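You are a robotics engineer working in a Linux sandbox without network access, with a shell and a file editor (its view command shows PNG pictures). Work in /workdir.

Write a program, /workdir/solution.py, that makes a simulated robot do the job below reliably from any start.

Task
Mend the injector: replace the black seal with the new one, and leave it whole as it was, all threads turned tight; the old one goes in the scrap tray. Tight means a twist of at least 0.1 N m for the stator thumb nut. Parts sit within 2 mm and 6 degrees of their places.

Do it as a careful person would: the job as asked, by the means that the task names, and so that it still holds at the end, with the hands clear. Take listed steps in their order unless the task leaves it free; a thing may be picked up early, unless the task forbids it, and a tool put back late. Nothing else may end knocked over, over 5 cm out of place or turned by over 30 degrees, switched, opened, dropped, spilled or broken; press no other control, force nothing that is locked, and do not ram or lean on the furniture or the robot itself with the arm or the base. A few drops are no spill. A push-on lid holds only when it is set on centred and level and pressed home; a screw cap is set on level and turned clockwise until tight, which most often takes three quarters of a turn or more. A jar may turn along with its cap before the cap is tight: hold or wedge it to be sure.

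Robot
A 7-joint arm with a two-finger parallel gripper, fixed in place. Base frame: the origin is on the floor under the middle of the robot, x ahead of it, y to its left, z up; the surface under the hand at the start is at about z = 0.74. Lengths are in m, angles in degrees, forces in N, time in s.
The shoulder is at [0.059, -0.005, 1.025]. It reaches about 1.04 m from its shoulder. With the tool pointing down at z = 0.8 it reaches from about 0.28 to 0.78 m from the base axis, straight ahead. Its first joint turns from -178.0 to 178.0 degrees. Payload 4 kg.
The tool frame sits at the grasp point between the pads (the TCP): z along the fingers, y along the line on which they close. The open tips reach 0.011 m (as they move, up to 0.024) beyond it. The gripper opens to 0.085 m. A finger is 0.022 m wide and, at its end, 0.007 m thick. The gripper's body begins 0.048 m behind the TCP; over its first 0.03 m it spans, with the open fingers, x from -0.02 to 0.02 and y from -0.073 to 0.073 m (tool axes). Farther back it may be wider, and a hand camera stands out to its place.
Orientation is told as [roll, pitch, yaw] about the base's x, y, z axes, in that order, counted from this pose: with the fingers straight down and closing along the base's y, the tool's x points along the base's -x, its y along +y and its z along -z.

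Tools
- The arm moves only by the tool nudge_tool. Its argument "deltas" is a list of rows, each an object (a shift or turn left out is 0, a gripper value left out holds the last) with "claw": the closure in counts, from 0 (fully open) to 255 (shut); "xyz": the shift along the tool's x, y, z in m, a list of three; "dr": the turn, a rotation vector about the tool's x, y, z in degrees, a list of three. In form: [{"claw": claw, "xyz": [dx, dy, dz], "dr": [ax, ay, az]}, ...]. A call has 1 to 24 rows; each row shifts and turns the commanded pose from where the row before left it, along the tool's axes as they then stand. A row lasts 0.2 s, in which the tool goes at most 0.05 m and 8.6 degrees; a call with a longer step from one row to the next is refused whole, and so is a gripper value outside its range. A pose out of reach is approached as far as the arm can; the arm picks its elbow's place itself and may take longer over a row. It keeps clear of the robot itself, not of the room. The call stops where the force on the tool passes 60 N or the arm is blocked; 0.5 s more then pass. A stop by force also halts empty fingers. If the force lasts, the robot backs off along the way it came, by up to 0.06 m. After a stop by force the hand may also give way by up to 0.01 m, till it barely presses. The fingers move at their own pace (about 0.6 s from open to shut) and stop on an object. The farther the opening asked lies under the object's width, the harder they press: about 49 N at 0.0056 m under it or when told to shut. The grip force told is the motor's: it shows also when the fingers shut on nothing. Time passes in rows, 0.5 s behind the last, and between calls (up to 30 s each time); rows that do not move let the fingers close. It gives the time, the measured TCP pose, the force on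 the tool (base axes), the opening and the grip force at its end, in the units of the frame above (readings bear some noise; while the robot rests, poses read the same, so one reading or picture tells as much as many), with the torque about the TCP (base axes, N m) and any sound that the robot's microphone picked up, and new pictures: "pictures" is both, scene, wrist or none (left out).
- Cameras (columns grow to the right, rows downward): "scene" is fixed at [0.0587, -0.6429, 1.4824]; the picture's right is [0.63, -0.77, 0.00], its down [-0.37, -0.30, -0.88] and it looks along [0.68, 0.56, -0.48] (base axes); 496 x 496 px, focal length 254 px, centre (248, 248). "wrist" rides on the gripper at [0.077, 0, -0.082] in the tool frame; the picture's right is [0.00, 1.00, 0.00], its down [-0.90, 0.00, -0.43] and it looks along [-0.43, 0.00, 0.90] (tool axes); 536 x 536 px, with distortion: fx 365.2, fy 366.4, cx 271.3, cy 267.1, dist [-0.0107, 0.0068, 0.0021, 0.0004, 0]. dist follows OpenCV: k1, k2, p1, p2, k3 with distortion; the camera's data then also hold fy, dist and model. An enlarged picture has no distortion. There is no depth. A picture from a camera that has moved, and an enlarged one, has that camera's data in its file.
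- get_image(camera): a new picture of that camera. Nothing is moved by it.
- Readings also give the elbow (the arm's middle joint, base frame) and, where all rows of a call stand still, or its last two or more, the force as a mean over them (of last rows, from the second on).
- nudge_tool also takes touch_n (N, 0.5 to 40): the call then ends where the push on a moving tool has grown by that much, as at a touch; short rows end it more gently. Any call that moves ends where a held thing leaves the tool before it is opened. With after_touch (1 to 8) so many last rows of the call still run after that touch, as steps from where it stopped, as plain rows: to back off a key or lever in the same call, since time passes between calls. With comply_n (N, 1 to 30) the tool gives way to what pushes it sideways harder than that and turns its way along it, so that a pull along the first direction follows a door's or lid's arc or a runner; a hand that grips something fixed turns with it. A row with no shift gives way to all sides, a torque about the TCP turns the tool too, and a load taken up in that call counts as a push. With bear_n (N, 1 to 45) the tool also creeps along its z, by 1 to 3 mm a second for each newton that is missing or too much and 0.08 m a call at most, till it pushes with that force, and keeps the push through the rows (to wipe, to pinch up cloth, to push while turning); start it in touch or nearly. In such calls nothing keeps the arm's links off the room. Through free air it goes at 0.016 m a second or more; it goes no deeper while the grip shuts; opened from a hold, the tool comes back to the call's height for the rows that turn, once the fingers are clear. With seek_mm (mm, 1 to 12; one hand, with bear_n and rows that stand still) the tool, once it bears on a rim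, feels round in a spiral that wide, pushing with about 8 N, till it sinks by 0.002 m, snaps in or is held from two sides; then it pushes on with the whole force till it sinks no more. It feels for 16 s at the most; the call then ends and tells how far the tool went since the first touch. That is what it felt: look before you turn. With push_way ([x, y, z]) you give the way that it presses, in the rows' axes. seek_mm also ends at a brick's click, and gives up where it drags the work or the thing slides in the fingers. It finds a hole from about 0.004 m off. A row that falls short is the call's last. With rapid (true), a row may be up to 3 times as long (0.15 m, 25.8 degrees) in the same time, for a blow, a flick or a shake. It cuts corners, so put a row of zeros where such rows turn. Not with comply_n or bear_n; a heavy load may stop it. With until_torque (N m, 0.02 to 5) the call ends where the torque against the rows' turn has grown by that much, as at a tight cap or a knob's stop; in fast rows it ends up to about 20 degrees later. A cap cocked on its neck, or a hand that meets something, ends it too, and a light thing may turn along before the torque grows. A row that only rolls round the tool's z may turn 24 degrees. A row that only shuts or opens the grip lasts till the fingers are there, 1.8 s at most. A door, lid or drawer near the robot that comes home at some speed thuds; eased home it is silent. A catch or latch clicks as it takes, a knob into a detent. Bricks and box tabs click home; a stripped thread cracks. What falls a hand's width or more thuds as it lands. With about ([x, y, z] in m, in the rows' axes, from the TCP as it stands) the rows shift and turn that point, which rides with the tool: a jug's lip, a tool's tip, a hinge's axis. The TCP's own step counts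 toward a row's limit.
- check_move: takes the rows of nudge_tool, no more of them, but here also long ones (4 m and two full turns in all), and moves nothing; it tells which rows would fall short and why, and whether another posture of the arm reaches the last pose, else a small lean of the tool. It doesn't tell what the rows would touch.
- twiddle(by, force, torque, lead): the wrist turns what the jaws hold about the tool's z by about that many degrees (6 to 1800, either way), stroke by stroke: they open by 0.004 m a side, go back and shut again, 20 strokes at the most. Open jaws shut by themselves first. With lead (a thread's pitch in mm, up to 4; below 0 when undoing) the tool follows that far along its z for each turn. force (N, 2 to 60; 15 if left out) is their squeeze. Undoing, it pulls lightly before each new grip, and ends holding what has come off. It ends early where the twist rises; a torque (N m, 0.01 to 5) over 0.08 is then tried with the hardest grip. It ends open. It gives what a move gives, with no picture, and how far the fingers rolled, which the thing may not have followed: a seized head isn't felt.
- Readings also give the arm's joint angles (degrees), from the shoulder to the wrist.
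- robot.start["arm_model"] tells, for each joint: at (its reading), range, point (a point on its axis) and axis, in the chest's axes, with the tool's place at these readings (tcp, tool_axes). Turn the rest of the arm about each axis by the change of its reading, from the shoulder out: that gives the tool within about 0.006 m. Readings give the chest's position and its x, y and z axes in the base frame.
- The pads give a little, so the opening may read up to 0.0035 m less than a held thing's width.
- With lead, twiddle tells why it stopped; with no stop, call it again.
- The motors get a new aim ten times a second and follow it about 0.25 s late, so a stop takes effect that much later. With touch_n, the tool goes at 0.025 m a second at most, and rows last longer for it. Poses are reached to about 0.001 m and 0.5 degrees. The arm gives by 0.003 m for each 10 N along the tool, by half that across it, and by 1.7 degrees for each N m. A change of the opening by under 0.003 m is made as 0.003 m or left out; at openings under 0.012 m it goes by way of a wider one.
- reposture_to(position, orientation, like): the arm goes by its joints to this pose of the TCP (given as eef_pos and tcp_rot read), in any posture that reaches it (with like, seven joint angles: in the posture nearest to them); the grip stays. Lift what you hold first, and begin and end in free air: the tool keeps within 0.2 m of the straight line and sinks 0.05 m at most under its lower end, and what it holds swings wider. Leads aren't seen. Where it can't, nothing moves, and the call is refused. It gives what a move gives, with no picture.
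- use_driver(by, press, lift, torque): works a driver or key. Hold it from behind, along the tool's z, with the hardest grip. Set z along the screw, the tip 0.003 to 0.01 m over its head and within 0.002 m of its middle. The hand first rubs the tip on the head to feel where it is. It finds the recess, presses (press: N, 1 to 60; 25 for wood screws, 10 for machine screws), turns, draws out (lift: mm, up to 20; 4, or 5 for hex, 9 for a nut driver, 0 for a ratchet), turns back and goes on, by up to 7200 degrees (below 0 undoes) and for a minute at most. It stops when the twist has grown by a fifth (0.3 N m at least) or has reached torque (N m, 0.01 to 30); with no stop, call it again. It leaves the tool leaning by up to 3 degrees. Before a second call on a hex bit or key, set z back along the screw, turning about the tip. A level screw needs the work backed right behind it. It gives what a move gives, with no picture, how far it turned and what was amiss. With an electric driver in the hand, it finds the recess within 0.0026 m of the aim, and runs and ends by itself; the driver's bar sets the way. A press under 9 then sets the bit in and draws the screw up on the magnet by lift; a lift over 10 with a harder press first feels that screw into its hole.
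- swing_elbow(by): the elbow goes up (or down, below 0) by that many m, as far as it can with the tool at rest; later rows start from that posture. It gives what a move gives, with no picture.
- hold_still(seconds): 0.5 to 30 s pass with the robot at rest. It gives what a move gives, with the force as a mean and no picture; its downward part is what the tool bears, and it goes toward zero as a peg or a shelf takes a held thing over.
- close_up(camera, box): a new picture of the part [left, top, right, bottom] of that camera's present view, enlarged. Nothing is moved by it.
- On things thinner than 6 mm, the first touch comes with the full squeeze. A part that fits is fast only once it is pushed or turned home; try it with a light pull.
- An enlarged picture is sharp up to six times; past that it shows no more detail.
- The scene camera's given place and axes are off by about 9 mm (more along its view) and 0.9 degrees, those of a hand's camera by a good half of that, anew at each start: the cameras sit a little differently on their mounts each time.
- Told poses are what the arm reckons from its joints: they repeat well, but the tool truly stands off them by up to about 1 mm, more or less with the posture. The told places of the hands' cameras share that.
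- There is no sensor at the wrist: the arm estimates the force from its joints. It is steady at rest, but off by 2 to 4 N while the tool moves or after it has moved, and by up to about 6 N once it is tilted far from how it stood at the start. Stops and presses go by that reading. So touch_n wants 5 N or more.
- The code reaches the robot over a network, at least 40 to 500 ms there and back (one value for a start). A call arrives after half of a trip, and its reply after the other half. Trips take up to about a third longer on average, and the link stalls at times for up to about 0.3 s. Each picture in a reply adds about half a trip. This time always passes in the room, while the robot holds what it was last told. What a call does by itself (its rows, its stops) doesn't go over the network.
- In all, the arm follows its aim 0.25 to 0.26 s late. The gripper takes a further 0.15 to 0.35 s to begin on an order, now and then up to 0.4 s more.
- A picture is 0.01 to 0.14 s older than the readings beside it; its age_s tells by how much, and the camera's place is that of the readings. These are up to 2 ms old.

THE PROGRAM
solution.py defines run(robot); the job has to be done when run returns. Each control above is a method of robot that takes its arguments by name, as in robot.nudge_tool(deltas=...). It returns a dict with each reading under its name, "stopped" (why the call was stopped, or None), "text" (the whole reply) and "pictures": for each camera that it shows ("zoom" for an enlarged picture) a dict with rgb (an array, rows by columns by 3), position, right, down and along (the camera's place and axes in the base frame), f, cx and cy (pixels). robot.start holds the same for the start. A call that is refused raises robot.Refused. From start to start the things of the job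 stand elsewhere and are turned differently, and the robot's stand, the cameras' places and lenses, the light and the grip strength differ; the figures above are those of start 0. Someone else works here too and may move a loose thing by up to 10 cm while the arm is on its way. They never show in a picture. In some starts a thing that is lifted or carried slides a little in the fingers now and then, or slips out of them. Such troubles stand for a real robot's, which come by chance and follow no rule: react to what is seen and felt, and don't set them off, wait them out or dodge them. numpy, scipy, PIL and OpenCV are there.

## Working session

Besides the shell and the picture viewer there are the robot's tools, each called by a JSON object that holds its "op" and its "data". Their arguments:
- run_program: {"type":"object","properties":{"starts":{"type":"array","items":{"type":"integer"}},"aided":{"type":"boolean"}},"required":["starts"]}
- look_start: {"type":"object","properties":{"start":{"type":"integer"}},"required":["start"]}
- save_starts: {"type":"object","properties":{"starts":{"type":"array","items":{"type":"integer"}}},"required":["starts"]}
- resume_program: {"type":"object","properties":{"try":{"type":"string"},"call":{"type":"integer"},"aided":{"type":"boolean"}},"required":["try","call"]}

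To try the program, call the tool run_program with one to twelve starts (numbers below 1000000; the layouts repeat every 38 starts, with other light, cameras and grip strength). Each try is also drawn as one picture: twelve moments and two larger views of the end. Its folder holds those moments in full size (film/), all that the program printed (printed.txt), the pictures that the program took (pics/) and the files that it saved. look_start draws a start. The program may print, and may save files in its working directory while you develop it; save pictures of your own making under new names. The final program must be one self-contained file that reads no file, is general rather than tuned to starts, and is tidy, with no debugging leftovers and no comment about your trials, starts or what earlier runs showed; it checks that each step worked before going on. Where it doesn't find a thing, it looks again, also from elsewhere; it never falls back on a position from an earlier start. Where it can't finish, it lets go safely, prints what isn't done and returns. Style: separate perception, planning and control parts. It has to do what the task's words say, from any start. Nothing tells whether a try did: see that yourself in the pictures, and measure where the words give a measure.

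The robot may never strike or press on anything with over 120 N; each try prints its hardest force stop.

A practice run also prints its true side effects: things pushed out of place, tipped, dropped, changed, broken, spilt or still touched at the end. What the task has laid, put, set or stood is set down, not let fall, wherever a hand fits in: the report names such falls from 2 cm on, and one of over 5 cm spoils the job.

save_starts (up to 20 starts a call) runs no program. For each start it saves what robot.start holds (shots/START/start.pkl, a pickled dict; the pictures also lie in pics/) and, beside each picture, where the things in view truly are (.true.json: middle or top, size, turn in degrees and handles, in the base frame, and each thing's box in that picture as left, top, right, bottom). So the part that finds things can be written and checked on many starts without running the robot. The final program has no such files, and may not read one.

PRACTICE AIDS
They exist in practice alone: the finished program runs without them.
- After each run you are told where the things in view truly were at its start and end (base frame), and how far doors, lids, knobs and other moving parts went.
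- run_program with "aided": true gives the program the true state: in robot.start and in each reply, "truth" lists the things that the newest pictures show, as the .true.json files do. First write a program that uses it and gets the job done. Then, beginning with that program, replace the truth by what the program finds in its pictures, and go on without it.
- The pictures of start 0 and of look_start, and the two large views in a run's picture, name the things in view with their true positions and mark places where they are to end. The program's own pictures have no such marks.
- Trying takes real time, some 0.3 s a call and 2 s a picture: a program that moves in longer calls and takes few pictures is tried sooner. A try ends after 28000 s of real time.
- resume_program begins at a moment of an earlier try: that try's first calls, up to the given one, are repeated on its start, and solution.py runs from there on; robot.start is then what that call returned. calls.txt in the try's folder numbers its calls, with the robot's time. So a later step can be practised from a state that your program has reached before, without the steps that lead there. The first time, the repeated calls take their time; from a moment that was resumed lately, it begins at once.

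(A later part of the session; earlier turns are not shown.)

{"op": "run_program", "data": {"starts": [1,10,37], "aided": true}}

```text
start 1: the program ran to its end; ended at 4 s after 1 calls; force stops 0; side effects: none; picture: runs/009_start1/film.png
truly, at the start (base frame, m): valve stand middle [0.194, 0.611, 0.791], turned -46.0 degrees; new seal middle [-0.155, 0.527, 0.759], turned 12.0 degrees; stator ring middle [0.194, 0.611, 0.811], turned -46.0 degrees; stator head middle [0.194, 0.611, 0.827], turned -46.0 degrees; stator thumb nut middle [0.179, 0.626, 0.846], turned -46.0 degrees; stator thumb nut middle [0.209, 0.596, 0.846], turned -46.0 degrees; scrap top [-0.005, 0.557, 0.744], turned 118.0 degrees
truly, at the end (base frame, m): valve stand middle [0.194, 0.611, 0.791], turned -46.0 degrees; new seal middle [-0.155, 0.527, 0.759], turned 12.0 degrees; stator ring middle [0.194, 0.611, 0.811], turned -46.0 degrees; stator head middle [0.194, 0.611, 0.827], turned -46.0 degrees; stator thumb nut middle [0.179, 0.626, 0.846], turned -46.0 degrees; stator thumb nut middle [0.209, 0.596, 0.846], turned -46.0 degrees; scrap top [-0.005, 0.557, 0.744], turned 118.0 degrees
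y", line 947, in call
    rep = getattr(self._r, name)(**kw)
           ~~~~~~~~~~~~^^
Refused: it found no way there; nothing moved

start 10: the program ran to its end; ended at 34 s after 14 calls; force stops 0; side effects: none; picture: runs/009_start10/film.png
truly, at the start (base frame, m): valve stand middle [0.582, 0.381, 0.791], turned -28.0 degrees; new seal middle [0.306, 0.71, 0.759], turned -66.0 degrees; stator ring middle [0.582, 0.381, 0.811], turned -28.0 degrees; stator head middle [0.582, 0.381, 0.827], turned -28.0 degrees; scrap top [0.454, 0.576, 0.744], turned 151.0 degrees
truly, at the end (base frame, m): valve stand middle [0.582, 0.381, 0.791], turned -28.0 degrees; new seal middle [0.306, 0.71, 0.759], turned -66.0 degrees; stator ring middle [0.582, 0.381, 0.811], turned -28.0 degrees; stator head middle [0.582, 0.381, 0.827], turned -28.0 degrees; stator thumb nut middle [0.563, 0.391, 0.846], turned -28.0 degrees; stator thumb nut middle [0.6, 0.371, 0.846], turned -28.0 degrees; scrap top [0.454, 0.576, 0.744], turned 151.0 degrees; scrap tray middle [0.454, 0.576, 0.754], turned 151.0 degrees; valve leaflet middle [0.837, 0.516, 0.873], turned -56.0 degrees; seal board middle [0.306, 0.71, 0.747], turned -66.0 degrees

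start 37: the program ran to its end; ended at 4 s after 1 calls; force stops 0; side effects: none; picture: runs/009_start37/film.png
truly, at the start (base frame, m): valve stand middle [0.147, 0.397, 0.791], turned -22.0 degrees; new seal middle [-0.175, 0.573, 0.759], turned -4.0 degrees; stator ring middle [0.147, 0.397, 0.811], turned -22.0 degrees; stator head middle [0.147, 0.397, 0.827], turned -22.0 degrees; stator thumb nut middle [0.127, 0.405, 0.846], turned -22.0 degrees; stator thumb nut middle [0.166, 0.389, 0.846], turned -22.0 degrees; scrap top [0.008, 0.538, 0.744], turned 5.0 degrees; scrap tray middle [0.008, 0.538, 0.754], turned 5.0 degrees
truly, at the end (base frame, m): valve stand middle [0.147, 0.397, 0.791], turned -22.0 degrees; new seal middle [-0.175, 0.573, 0.759], turned -4.0 degrees; stator ring middle [0.147, 0.397, 0.811], turned -22.0 degrees; stator head middle [0.147, 0.397, 0.827], turned -22.0 degrees; stator thumb nut middle [0.127, 0.405, 0.846], turned -22.0 degrees; stator thumb nut middle [0.166, 0.389, 0.846], turned -22.0 degrees; scrap top [0.008, 0.538, 0.744], turned 5.0 degrees; scrap tray middle [0.008, 0.538, 0.754], turned 5.0 degrees
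y", line 947, in call
    rep = getattr(self._r, name)(**kw)
           ~~~~~~~~~~~~^^
Refused: it found no way there; nothing moved
```

```bash
cd /workdir; for r in $(ls -d runs/* | tail -3); do echo $r; cat $r/log.txt; done
```

```text
runs/009_start1
c0 p1 t0 r0 === step 0
c0 p1 t0 r9 Traceback (most recent call last):
  File "solution.py", line 963, in run
    step()
    ~~~~^^
  File "solution.py", line 698, in survey
    self.arm.reposture(overlook((tray + board) / 2, 0.44, 0.09))
    ~~~~~~~~~~~~~~~~~~^^^^^^^^^^^^^^^^^^^^^^^^^^^^^^^^^^^^^^^^^^
  File "solution.py", line 630, in reposture
    self.adopt(self.robot.reposture_to(position=origin(target).tolist(),
               ~~~~~~~~~~~~~~~~~~~~~~~^^^^^^^^^^^^^^^^^^^^^^^^^^^^^^^^^^
                                       orientation=tool_angles(target).tolist(), like=like))
                                       ^^^^^^^^^^^^^^^^^^^^^^^^^^^^^^^^^^^^^^^^^^^^^^^^^^^^
  File "solution.py", line 947, in call
    rep = getattr(self._r, name)(**kw)
           ~~~~~~~~~~~~^^
Refused: it found no way there; nothing moved

runs/009_start10
c0 p1 t0 r0 === step 0
c6 p4 t17 r32 things [array([0.58, 0.38, 0.74]), array([0.45, 0.59, 0.74]), array([0.3 , 0.71, 0.74])]
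c6 p4 t17 r32 === step 1
c8 p5 t23 r40     locate valve 0.8 [1.   1.   1.   1.   1.   1.   0.85]
c10 p6 t28 r46     locate valve 0.84 [1.   1.   1.   1.   1.   1.   0.85]
c12 p7 t31 r51     locate valve 0.83 [1.   1.   1.   1.   1.   1.   0.83]
c14 p8 t34 r55     locate valve 0.85 [1.   1.   1.   1.   1.   1.   0.87]
c14 p8 t34 r55 calibrated [ 1.52 -6.21 10.76] [581.92 380.57 801.39] 152.03 0.19
runs/009_start37
c0 p1 t0 r0 === step 0
c0 p1 t0 r10 Traceback (most recent call last):
  File "solution.py", line 963, in run
    step()
    ~~~~^^
  File "solution.py", line 698, in survey
    self.arm.reposture(overlook((tray + board) / 2, 0.44, 0.09))
    ~~~~~~~~~~~~~~~~~~^^^^^^^^^^^^^^^^^^^^^^^^^^^^^^^^^^^^^^^^^^
  File "solution.py", line 630, in reposture
    self.adopt(self.robot.reposture_to(position=origin(target).tolist(),
               ~~~~~~~~~~~~~~~~~~~~~~~^^^^^^^^^^^^^^^^^^^^^^^^^^^^^^^^^^
                                       orientation=tool_angles(target).tolist(), like=like))
                                       ^^^^^^^^^^^^^^^^^^^^^^^^^^^^^^^^^^^^^^^^^^^^^^^^^^^^
  File "solution.py", line 947, in call
    rep = getattr(self._r, name)(**kw)
           ~~~~~~~~~~~~^^
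Refused: it found no way there; nothing moved
```

```bash
cd /workdir && cat build.sh && wc -l src/*.py && cat src/a_geometry.py src/b_vision.py
```

```text
#!/bin/bash
cd /workdir; cat src/[a-y]_*.py > solution.py
if [ "$1" != final ]; then cat src/z_dev.py >> solution.py; echo "$1" >> solution.py; fi
python3 -c "import ast;ast.parse(open('solution.py').read())"
   94 src/a_geometry.py
  202 src/b_vision.py
   78 src/c_bench.py
   78 src/d_parts.py
   50 src/e_planning.py
  163 src/f_control.py
  258 src/g_job.py
   44 src/z_dev.py
  967 total
"""Replaces the rotor seal of an injector valve and puts the valve together again.

Parts of this file: geometry, perception, planning, control, and the job itself.
Lengths are in m, angles in degrees, poses are 4 x 4 matrices in the base frame.
"""
from collections import namedtuple

import cv2
import numpy as np
from scipy import ndimage
from scipy.optimize import least_squares
from scipy.spatial.transform import Rotation

# ======================================================================================
# Geometry
# ======================================================================================

MM = 0.001
UP = np.array([0.0, 0.0, 1.0])
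BENCH_Z = 0.74
TOOL_DOWN = np.diag([-1.0, 1.0, -1.0])
CAMERA_MOUNT = np.array([0.077, 0.0, -0.082])
FULL_GAP = 0.085


class Trouble(Exception):
    """A step did not work out."""


def wrap(angle, period=360.0):
    return (angle + period / 2) % period - period / 2


def azimuth(vector):
    return np.degrees(np.arctan2(vector[1], vector[0]))


def heading(angle):
    return np.array([np.cos(np.radians(angle)), np.sin(np.radians(angle)), 0.0])


def turn(rotation_vector):
    return Rotation.from_rotvec(rotation_vector, degrees=True).as_matrix()


def frame(position=(0, 0, 0), axes=np.eye(3)):
    pose = np.eye(4)
    pose[:3, :3], pose[:3, 3] = axes, position
    return pose


def upright(position, yaw=0.0):
    return frame(position, turn([0, 0, yaw]))


def tool_pose(position, yaw, pitch=0.0, roll=0.0):
    lean = Rotation.from_euler("xyz", [roll, pitch, yaw], degrees=True)
    return frame(position, lean.as_matrix() @ TOOL_DOWN)


def tool_angles(pose):
    return Rotation.from_matrix(pose[:3, :3] @ TOOL_DOWN).as_euler("xyz", degrees=True)


def shifted(pose, shift):
    return frame(pose[:3, 3] + shift, pose[:3, :3])


def place(pose, points):
    return np.asarray(points, float) @ pose[:3, :3].T + pose[:3, 3]


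def origin(pose):
    return pose[:3, 3].copy()


def yaw_of(pose):
    return azimuth(pose[:3, 0])


def tilt_of(pose):
    return np.degrees(np.arccos(np.clip(pose[2, 2], -1, 1)))


def apart(a, b):
    """Level distance of two points."""
    return float(np.hypot(a[0] - b[0], a[1] - b[1]))


def at_height(point, z):
    return np.array([point[0], point[1], z])


inverse = np.linalg.inv


# ======================================================================================
# Perception: pictures, maps and edges
# ======================================================================================

class View:
    """A picture with the pose and lens of its camera."""

    def __init__(self, picture, correction=np.eye(4), bias=np.zeros(3)):
        axes = np.column_stack([picture["right"], picture["down"], picture["along"]])
        self.told = frame(np.asarray(picture["position"]) - bias,
                          Rotation.from_matrix(axes).as_matrix())
        self.pose = self.told @ correction
        self.rgb = np.asarray(picture["rgb"], np.float32)
        self.focal = np.array([picture["f"], picture.get("fy", picture["f"])])
        self.centre = np.array([picture["cx"], picture["cy"]]) - 0.5
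        self.dist = picture.get("dist")

    def project(self, points, pose=None):
        pose = self.pose if pose is None else pose
        local = (np.asarray(points, float) - pose[:3, 3]) @ pose[:3, :3]
        flat = np.clip(local[..., :2] / np.maximum(local[..., 2:], 1e-4), -3, 3)
        if self.dist is not None:
            k1, k2, p1, p2 = self.dist[:4]
            x, y = flat[..., 0], flat[..., 1]
            r2 = x * x + y * y
            gain = 1 + k1 * r2 + k2 * r2 * r2
            flat = np.stack([x * gain + 2 * p1 * x * y + p2 * (r2 + 2 * x * x),
                             y * gain + 2 * p2 * x * y + p1 * (r2 + 2 * y * y)], -1)
        return flat * self.focal + self.centre

    def pixel_size(self, point):
        return (point - origin(self.pose)) @ self.pose[:3, 2] / self.focal[0]

    def shows(self, pixels, margin=1):
        height, width = self.rgb.shape[:2]
        return ((pixels >= margin) & (pixels < np.array([width, height]) - 1 - margin)).all(-1)

    def sample(self, pixels, blur=0.0):
        image = cv2.GaussianBlur(self.rgb, (0, 0), blur) if blur > 0.3 else self.rgb
        return cv2.remap(image, pixels.astype(np.float32), None, cv2.INTER_LINEAR,
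                         borderMode=cv2.BORDER_REPLICATE)


class Grid:
    """A square of cells in the x-y plane of a pose; rows run along y, columns along x."""

    def __init__(self, pose, half, cell):
        self.pose, self.cell, self.count = pose, cell, int(round(half / cell))
        steps = np.arange(-self.count, self.count + 1) * cell
        x, y = np.meshgrid(steps, steps)
        self.local = np.stack([x, y, np.zeros_like(x)], -1)

    def points(self, height=0.0):
        return place(self.pose, self.local + height * UP)

    def point(self, index):
        return place(self.pose, self.local[tuple(index)])

    def paint(self, view, height=0.0):
        """The picture laid onto the plane, and which cells it covers."""
        pixels = view.project(self.points(height))
        blur = 0.4 * self.cell / abs(view.pixel_size(origin(self.pose)))
        return view.sample(pixels, min(blur, 4.0)), view.shows(pixels)


def peak(score):
    return np.unravel_index(np.argmax(score), score.shape)


def correlate(image, kernel):
    return cv2.filter2D(image.astype(np.float32), -1, kernel.astype(np.float32),
                        borderType=cv2.BORDER_CONSTANT)


# A circular edge of a part: its middle and radius in the part's frame; "dark" where it is
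# darker inside; "near" where only the side that faces the camera can be seen.
Edge = namedtuple("Edge", "middle radius dark near", defaults=(False, False))


def circle_scores(image, covered, radius, dark):
    """For each cell, how well a circle of that many cells around it lies on edges (0 to 1)."""
    smooth = np.log(cv2.GaussianBlur(image, (0, 0), 1.1) + 12.0)
    gx = cv2.Sobel(smooth, cv2.CV_32F, 1, 0) / 8 * covered[..., None]
    gy = cv2.Sobel(smooth, cv2.CV_32F, 0, 1) / 8 * covered[..., None]
    span = np.arange(-int(radius + 3), int(radius + 3) + 1)
    x, y = np.meshgrid(span, span)
    band = np.exp(-0.5 * ((np.hypot(x, y) - radius) / 0.7) ** 2)
    band /= band.sum()
    angle = np.arctan2(y, x)
    if dark:
        gx, gy = gx.mean(-1), gy.mean(-1)
        norm = np.hypot(gx, gy) + 0.04
        return correlate(gx / norm, band * np.cos(angle)) + correlate(gy / norm, band * np.sin(angle))
    norm = (gx * gx + gy * gy).mean(-1) + 0.015 ** 2
    return (correlate((gx * gx - gy * gy).mean(-1) / norm, band * np.cos(2 * angle))
            + correlate((2 * gx * gy).mean(-1) / norm, band * np.sin(2 * angle)))


def search_edges(view, edges, guess, spread, yaws, cell):
    """The pose in the guess's plane, within spread, at which the edges match best; its score."""
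    edges = [edge for edge in edges if not edge.near]
    extent = max(np.hypot(*edge.middle[:2]) + edge.radius for edge in edges)
    grid = Grid(guess, spread + extent + 4 * cell, cell)
    maps = {}
    for edge in edges:
        key = (edge.middle[2], edge.radius, edge.dark)
        if key not in maps:
            maps[key] = circle_scores(*grid.paint(view, edge.middle[2]), edge.radius / cell, edge.dark)
    allowed = np.linalg.norm(grid.local, axis=-1) <= spread + cell
    best_score, best_pose = -np.inf, guess
    for yaw in yaws:
        total = 0.0
        for edge in edges:
            dx, dy, _ = turn([0, 0, yaw]) @ edge.middle / cell
            scores = maps[edge.middle[2], edge.radius, edge.dark]
            total = total + cv2.warpAffine(scores, np.float32([[1, 0, -dx], [0, 1, -dy]]), scores.shape)
        total = np.where(allowed, total / len(edges), -1.0)
        index = peak(total)
        if total[index] > best_score:
            best_score, best_pose = float(total[index]), guess @ upright(grid.local[index], yaw)
    return best_pose, best_score


def edge_points(view, edges, pose):
    """Points along the edges in the part's frame: place, outward way, and number of their edge."""
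    eye = place(inverse(pose), origin(view.pose))
    points, outward, owner = [], [], []
    for number, edge in enumerate(edges):
        count = int(np.clip(edge.radius / MM * 6, 28, 120))
        ways = np.array([heading(angle) for angle in np.arange(count) * 360 / count])
        rim = edge.middle + edge.radius * ways
        sight = (eye - rim) / np.linalg.norm(eye - rim, axis=1, keepdims=True)
        keep = (sight * ways).sum(1) > 0.1 if edge.near else np.ones(count, bool)
        points.append(rim[keep])
        outward.append(ways[keep])
        owner.append(np.full(keep.sum(), number))
    return np.vstack(points), np.vstack(outward), np.concatenate(owner)


def trace_edges(view, pose, points, outward, dark, reach):
    """Finds the edge across each point, within reach: its pixel, its normal and its weight."""
    pixels = view.project(place(pose, points))
    along = view.project(place(pose, points + 1e-4 * np.cross(UP, outward))) - pixels
    normals = along[:, ::-1] * [1, -1] / np.maximum(np.linalg.norm(along, axis=1, keepdims=True), 1e-9)
    away = view.project(place(pose, points + 1e-4 * outward)) - pixels
    normals *= np.where((normals * away).sum(1) < 0, -1, 1)[:, None]
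    width = max(2.5, reach / view.pixel_size(origin(pose)))
    offsets = np.arange(-np.ceil(width) - 2, np.ceil(width) + 2.1, 0.5)
    profiles = view.sample(pixels[:, None] + offsets[:, None] * normals[:, None], 1.0)
    slope = np.gradient(profiles, 0.5, axis=1)
    strength = np.where(dark[:, None], np.maximum(slope.mean(-1), 0), np.sqrt((slope ** 2).mean(-1)))
    contrast = strength / (profiles.mean(-1) + 25)
    inner = strength[:, 1:-1]
    crest = (inner >= strength[:, :-2]) & (inner > strength[:, 2:]) & (np.abs(offsets[1:-1]) <= width)
    merit = np.tanh(contrast[:, 1:-1] / 0.06) * crest * np.exp(-0.7 * (offsets[1:-1] / width) ** 2)
    rows, best = np.arange(len(points)), merit.argmax(1) + 1
    before, at, after = (strength[rows, best + k] for k in (-1, 0, 1))
    exact = offsets[best] + 0.25 * np.clip((after - before) / (2 * at - before - after + 1e-6), -1, 1)
    weights = np.clip((contrast[rows, best] - 0.008) / 0.025, 0, 1) * (merit.max(1) > 0)
    return pixels + exact[:, None] * normals, normals, weights * view.shows(pixels, 3)


Fit = namedtuple("Fit", "pose support")
SLIDING = np.array([10 * MM, 10 * MM, 0.0, 0.0, 0.0, 20.0])
STANDING = np.array([10 * MM, 10 * MM, 3 * MM, 0.0, 0.0, 20.0])
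FLOATING = np.array([10 * MM, 10 * MM, 10 * MM, 10.0, 10.0, 20.0])


def fit_edges(view, edges, guess, freedom, reach=0.8 * MM):
    """Refines a pose until the part's edges lie on those of the picture.

    freedom tells how far the pose may be off along and about its own axes. The support is
    the share of each edge that was found where the fitted pose puts it.
    """
    def posed(values):
        step = np.zeros(6)
        step[freedom > 0] = values * freedom[freedom > 0]
        return guess @ frame(step[:3], turn(step[3:]))

    values = np.zeros((freedom > 0).sum())
    size = view.pixel_size(origin(guess))
    for width in reach * np.array([1.0, 1.0, 0.6, 0.4, 0.3]):
        points, outward, owner = edge_points(view, edges, posed(values))
        dark = np.array([edge.dark for edge in edges])[owner]
        found, normals, weights = trace_edges(view, posed(values), points, outward, dark, width)

        def misses(trial):
            return ((view.project(place(posed(trial), points)) - found) * normals).sum(1)

        scale = max(0.5, 0.25 * width / size)
        for _ in range(5):
            miss = misses(values)
            slopes = np.column_stack([(misses(values + 1e-4 * unit) - miss) / 1e-4
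                                      for unit in np.eye(len(values))])
            trust = weights / (1 + (miss / scale) ** 2) ** 2 / 4
            values = values - np.linalg.solve(slopes.T @ (trust[:, None] * slopes) + np.eye(len(values)),
                                              slopes.T @ (trust * miss) + values)
    good = weights * (np.abs(misses(values)) < max(1.2, 0.12 * MM / size))
    support = np.array([good[owner == n].sum() / max(1, (owner == n).sum()) for n in range(len(edges))])
    return Fit(posed(values), support)
```

```bash
cd /workdir && cat src/c_bench.py src/d_parts.py src/e_planning.py
```

```text
# ======================================================================================
# Perception: the bench and the large things on it
# ======================================================================================

UNSEEN, BARE, DARK, RED, OTHER = range(5)
Slab = namedtuple("Slab", "name colour size")
VALVE_PLATE = Slab("valve", DARK, (0.13, 0.10))
SEAL_BOARD = Slab("seal board", DARK, (0.09, 0.09))
SCRAP_TRAY = Slab("scrap tray", RED, (0.11, 0.09))


def colour_classes(image):
    """Sorts colours into the bench's green, the plates' dark grey, the tray's red and others."""
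    red, green, blue = np.moveaxis(image + 4.0, -1, 0)
    bare = (green > 0.985 * red) & (green > 1.22 * blue) & (green > 45)
    level = np.median(green[bare]) if bare.any() else 160.0
    classes = np.full(green.shape, OTHER, np.uint8)
    classes[(green < 0.55 * level) & (green < 1.3 * blue) & (red < 1.45 * blue)] = DARK
    classes[bare] = BARE
    classes[(red > 1.9 * green) & (red > 1.9 * blue) & (red > 60)] = RED
    return classes


def past_fingers(view, points):
    """Which points the hand's camera sees without the open fingers in the way."""
    local = place(inverse(view.told), points)
    sideways, low = local[..., 0] / local[..., 2], local[..., 1] / local[..., 2]
    return (low < 0.115) | ((np.abs(sideways) < 0.26) & (low < 0.55))


class BenchMap:
    """What lies where on the bench; later pictures overwrite earlier ones."""

    def __init__(self, middle=(0.3, 0.15), half=0.85, cell=4 * MM):
        self.grid = Grid(upright([middle[0], middle[1], BENCH_Z]), half, cell)
        self.classes = np.full(self.grid.local.shape[:2], UNSEEN, np.uint8)

    def add(self, view, from_hand=True, height=0.010):
        points = self.grid.points(height)
        pixels = view.project(points)
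        image = view.sample(pixels, 0.8)
        covered = view.shows(pixels) & (past_fingers(view, points) if from_hand else True)
        self.classes[covered] = colour_classes(image[covered])

    def find(self, slab, near=None, spread=0.16, avoid=None, least=0.55):
        """The pose of a rectangle of that colour with bare bench around it, or None."""
        points = self.grid.points()
        allowed = (np.hypot(points[..., 0], points[..., 1]) < 0.95) & (self.classes != UNSEEN)
        if near is not None:
            allowed &= np.linalg.norm(points[..., :2] - near[:2], axis=-1) < spread
        if avoid is not None:
            allowed &= np.linalg.norm(points[..., :2] - avoid[:2], axis=-1) > 0.08
        if not allowed.any():
            return None
        count = int(0.11 / self.grid.cell)
        window = tuple(slice(max(0, i.min() - count), i.max() + count) for i in np.nonzero(allowed))
        coloured, bare = self.classes[window] == slab.colour, self.classes[window] == BARE
        x, y = np.meshgrid(*[np.arange(-count, count + 1) * self.grid.cell] * 2)
        best_score, best_pose = least, None
        for yaw in range(0, 90 if slab.size[0] == slab.size[1] else 180, 10):
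            c, s, _ = heading(yaw)
            outside = np.maximum(np.abs(c * x + s * y) - slab.size[0] / 2,
                                 np.abs(c * y - s * x) - slab.size[1] / 2)
            inner = (outside < -2 * MM) & (outside > -16 * MM)
            outer = (outside > 4 * MM) & (outside < 18 * MM)
            score = correlate(coloured, inner / inner.sum()) * allowed[window] * (
                0.4 + 0.6 * correlate(1.0 * bare - coloured, outer / outer.sum()))
            index = peak(score)
            if score[index] > best_score:
                best_score, best_pose = score[index], upright(points[window][index], yaw)
        return best_pose

    def clearance(self):
        """For each cell, how far it is to anything but bare bench."""
        taken = ndimage.binary_opening(self.classes != BARE, np.ones((2, 2)))
        return ndimage.distance_transform_edt(~taken) * self.grid.cell


# ======================================================================================
# Perception: the parts of the valve
# ======================================================================================

def mm(*values):
    return np.array(values, float) * MM


def rim(radius, z, near=False):
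    return Edge(mm(0, 0, z), radius * MM, False, near)


def holes(radius, z, *places):
    return [Edge(mm(x, y, z), radius * MM, True) for x, y in places]


# A part's frame lies in the middle of its underside, with x along the line of its holes.
# foot: its lowest point; tips: how high up its side the fingertips end; keyed: its turn matters.
Part = namedtuple("Part", "name edges width height foot tips keyed")
STUD_PLACES = [(-21, 0), (21, 0)]
PORTS = holes(2.0, 18, (5.3, 5.3), (5.3, -5.3), (-5.3, 5.3), (-5.3, -5.3))
SEAL_EDGES = holes(2.0, 9, (-8, 0), (8, 0)) + [rim(12.5, 9), rim(12.5, 0, near=True)]

HEAD = Part("stator head", PORTS + holes(3.0, 15, *STUD_PLACES) + [rim(27.5, 15)],
            55 * MM, 18 * MM, -3 * MM, 4 * MM, True)
RING = Part("stator ring", holes(3.0, 18, *STUD_PLACES) + [rim(27.5, 18), rim(27.5, 0, near=True)],
            55 * MM, 18 * MM, 0.0, 5 * MM, True)
NEW_SEAL = Part("new seal", SEAL_EDGES, 25 * MM, 9 * MM, 0.0, 0.5 * MM, True)
OLD_SEAL = NEW_SEAL._replace(name="black seal")
NUT = Part("thumb nut", holes(2.8, 22, (0, 0)) + [rim(8.3, 21)], 17 * MM, 22 * MM, 0.0, 10 * MM, False)
WHOLE_VALVE = Part("valve", PORTS + holes(2.8, 37, *STUD_PLACES) + [rim(27.5, 15)],
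                   55 * MM, 37 * MM, 0.0, 0.0, True)

# Heights over the top of the valve's body, where the stand's frame lies.
BODY_Z = BENCH_Z + 62 * MM
RING_SEAT, SEAL_SEAT, HEAD_SEAT, NUT_SEAT = mm(0, 8, 18, 33)
STUD_TOP, PIN_TOP = mm(41, 14)
PEDESTAL_Z = BENCH_Z + 15 * MM


def locate(view, part, guess, spread, freedom=STANDING, yaw_spread=90, heights=(0.0,)):
    """The pose of an upright part near the guess, or None if the picture doesn't show it."""
    cell = max(0.25 * MM, spread / 90, 0.9 * view.pixel_size(origin(guess)))
    yaws = np.arange(-yaw_spread, yaw_spread + 0.1, 3.0) if part.keyed else [0.0]
    tries = [search_edges(view, part.edges, guess @ frame(z * UP), spread, yaws, cell) for z in heights]
    pose, score = max(tries, key=lambda found: found[1])
    fit = fit_edges(view, part.edges, pose, freedom * [1, 1, 1, 1, 1, part.keyed], max(0.8 * MM, 2 * cell))
    note("locate", view, part, guess, score, fit)
    return fit.pose if score > 0.35 and fit.support.mean() > 0.45 else None


def calibrate_camera(sightings, height):
    """The true place of the camera on its mount, from views of one upright thing.

    Each sighting is a view and the thing's pose as fitted in it. Returns the correction
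    to the told camera pose, the thing's pose, and the largest remaining miss.
    """
    marks = mm([25, 0, 15], [-25, 0, 15], [0, 25, 15], [0, -25, 15])
    first = sightings[0][1]
    seen = []
    for view, pose in sightings:
        half_turns = round(wrap(yaw_of(pose) - yaw_of(first)) / 180)
        seen.append((view.told, place(inverse(view.pose) @ pose @ upright([0, 0, 0], 180 * half_turns), marks)))

    def unpack(x):
        return frame(x[:3] * MM, turn(x[3:6])), upright(origin(first) + x[6:9] * MM, yaw_of(first) + x[9])

    def misses(x):
        correction, thing = unpack(x)
        return np.array([place(told @ correction, local) - place(thing, marks) for told, local in seen]) / MM

    def costs(x):
        return np.r_[misses(x).ravel() / 0.3, x[:3] / 6, x[3:6] / 0.6, (unpack(x)[1][2, 3] - height) / (0.7 * MM)]

    best = least_squares(costs, np.zeros(10)).x
    return *unpack(best), np.abs(misses(best)).max() * MM


# ======================================================================================
# Planning
# ======================================================================================

def tip_reach(gap):
    """How far the fingertips reach beyond the TCP at an opening."""
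    return np.sqrt(0.0571 ** 2 - (0.0376 - (FULL_GAP - gap) / 2) ** 2) - 0.0331


def easy_yaw(point):
    """The tool's yaw that leaves the wrist in the middle of its range."""
    return azimuth(point) + 180


def nearest_yaw(yaw, point):
    """Of a yaw and its opposite, the one that suits the wrist better."""
    return easy_yaw(point) + wrap(yaw - easy_yaw(point), 180)


def viewpoint(point, yaw, height=0.05, ahead=0.02):
    """An upright tool pose that far over a point, with the point that far towards the camera."""
    return tool_pose(point + height * UP + ahead * heading(yaw), yaw)


def overlook(point, distance, inward=0.0):
    """A tool pose whose camera looks straight down on a point from that distance."""
    yaw = easy_yaw(point)
    leaning = tool_pose([0, 0, 0], yaw, 25)
    camera = point + distance * UP + inward * heading(yaw)
    return shifted(leaning, camera - place(leaning, CAMERA_MOUNT))


def grip_pose(part, pose, yaw):
    return tool_pose(origin(pose) + (part.tips + tip_reach(part.width)) * UP, yaw)


def parking_spot(bench, valve, taken):
    """A bare, well reachable place on the bench near the valve, or None."""
    points = bench.grid.points()
    room = bench.clearance()
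    for other in taken:
        room = np.minimum(room, np.linalg.norm(points[..., :2] - other[:2], axis=-1) - 0.035)
    reach = np.hypot(points[..., 0], points[..., 1])
    way = np.linalg.norm(points[..., :2] - valve[:2], axis=-1)
    cost = way + 2 * np.maximum(0.09 - room, 0) + 1.5 * np.maximum(np.abs(reach - 0.56) - 0.08, 0)
    cost[(room < 0.06) | (way < 0.14) | (reach < 0.38) | (reach > 0.74)] = np.inf
    index = peak(-cost)
    return points[index] if np.isfinite(cost[index]) else None
```

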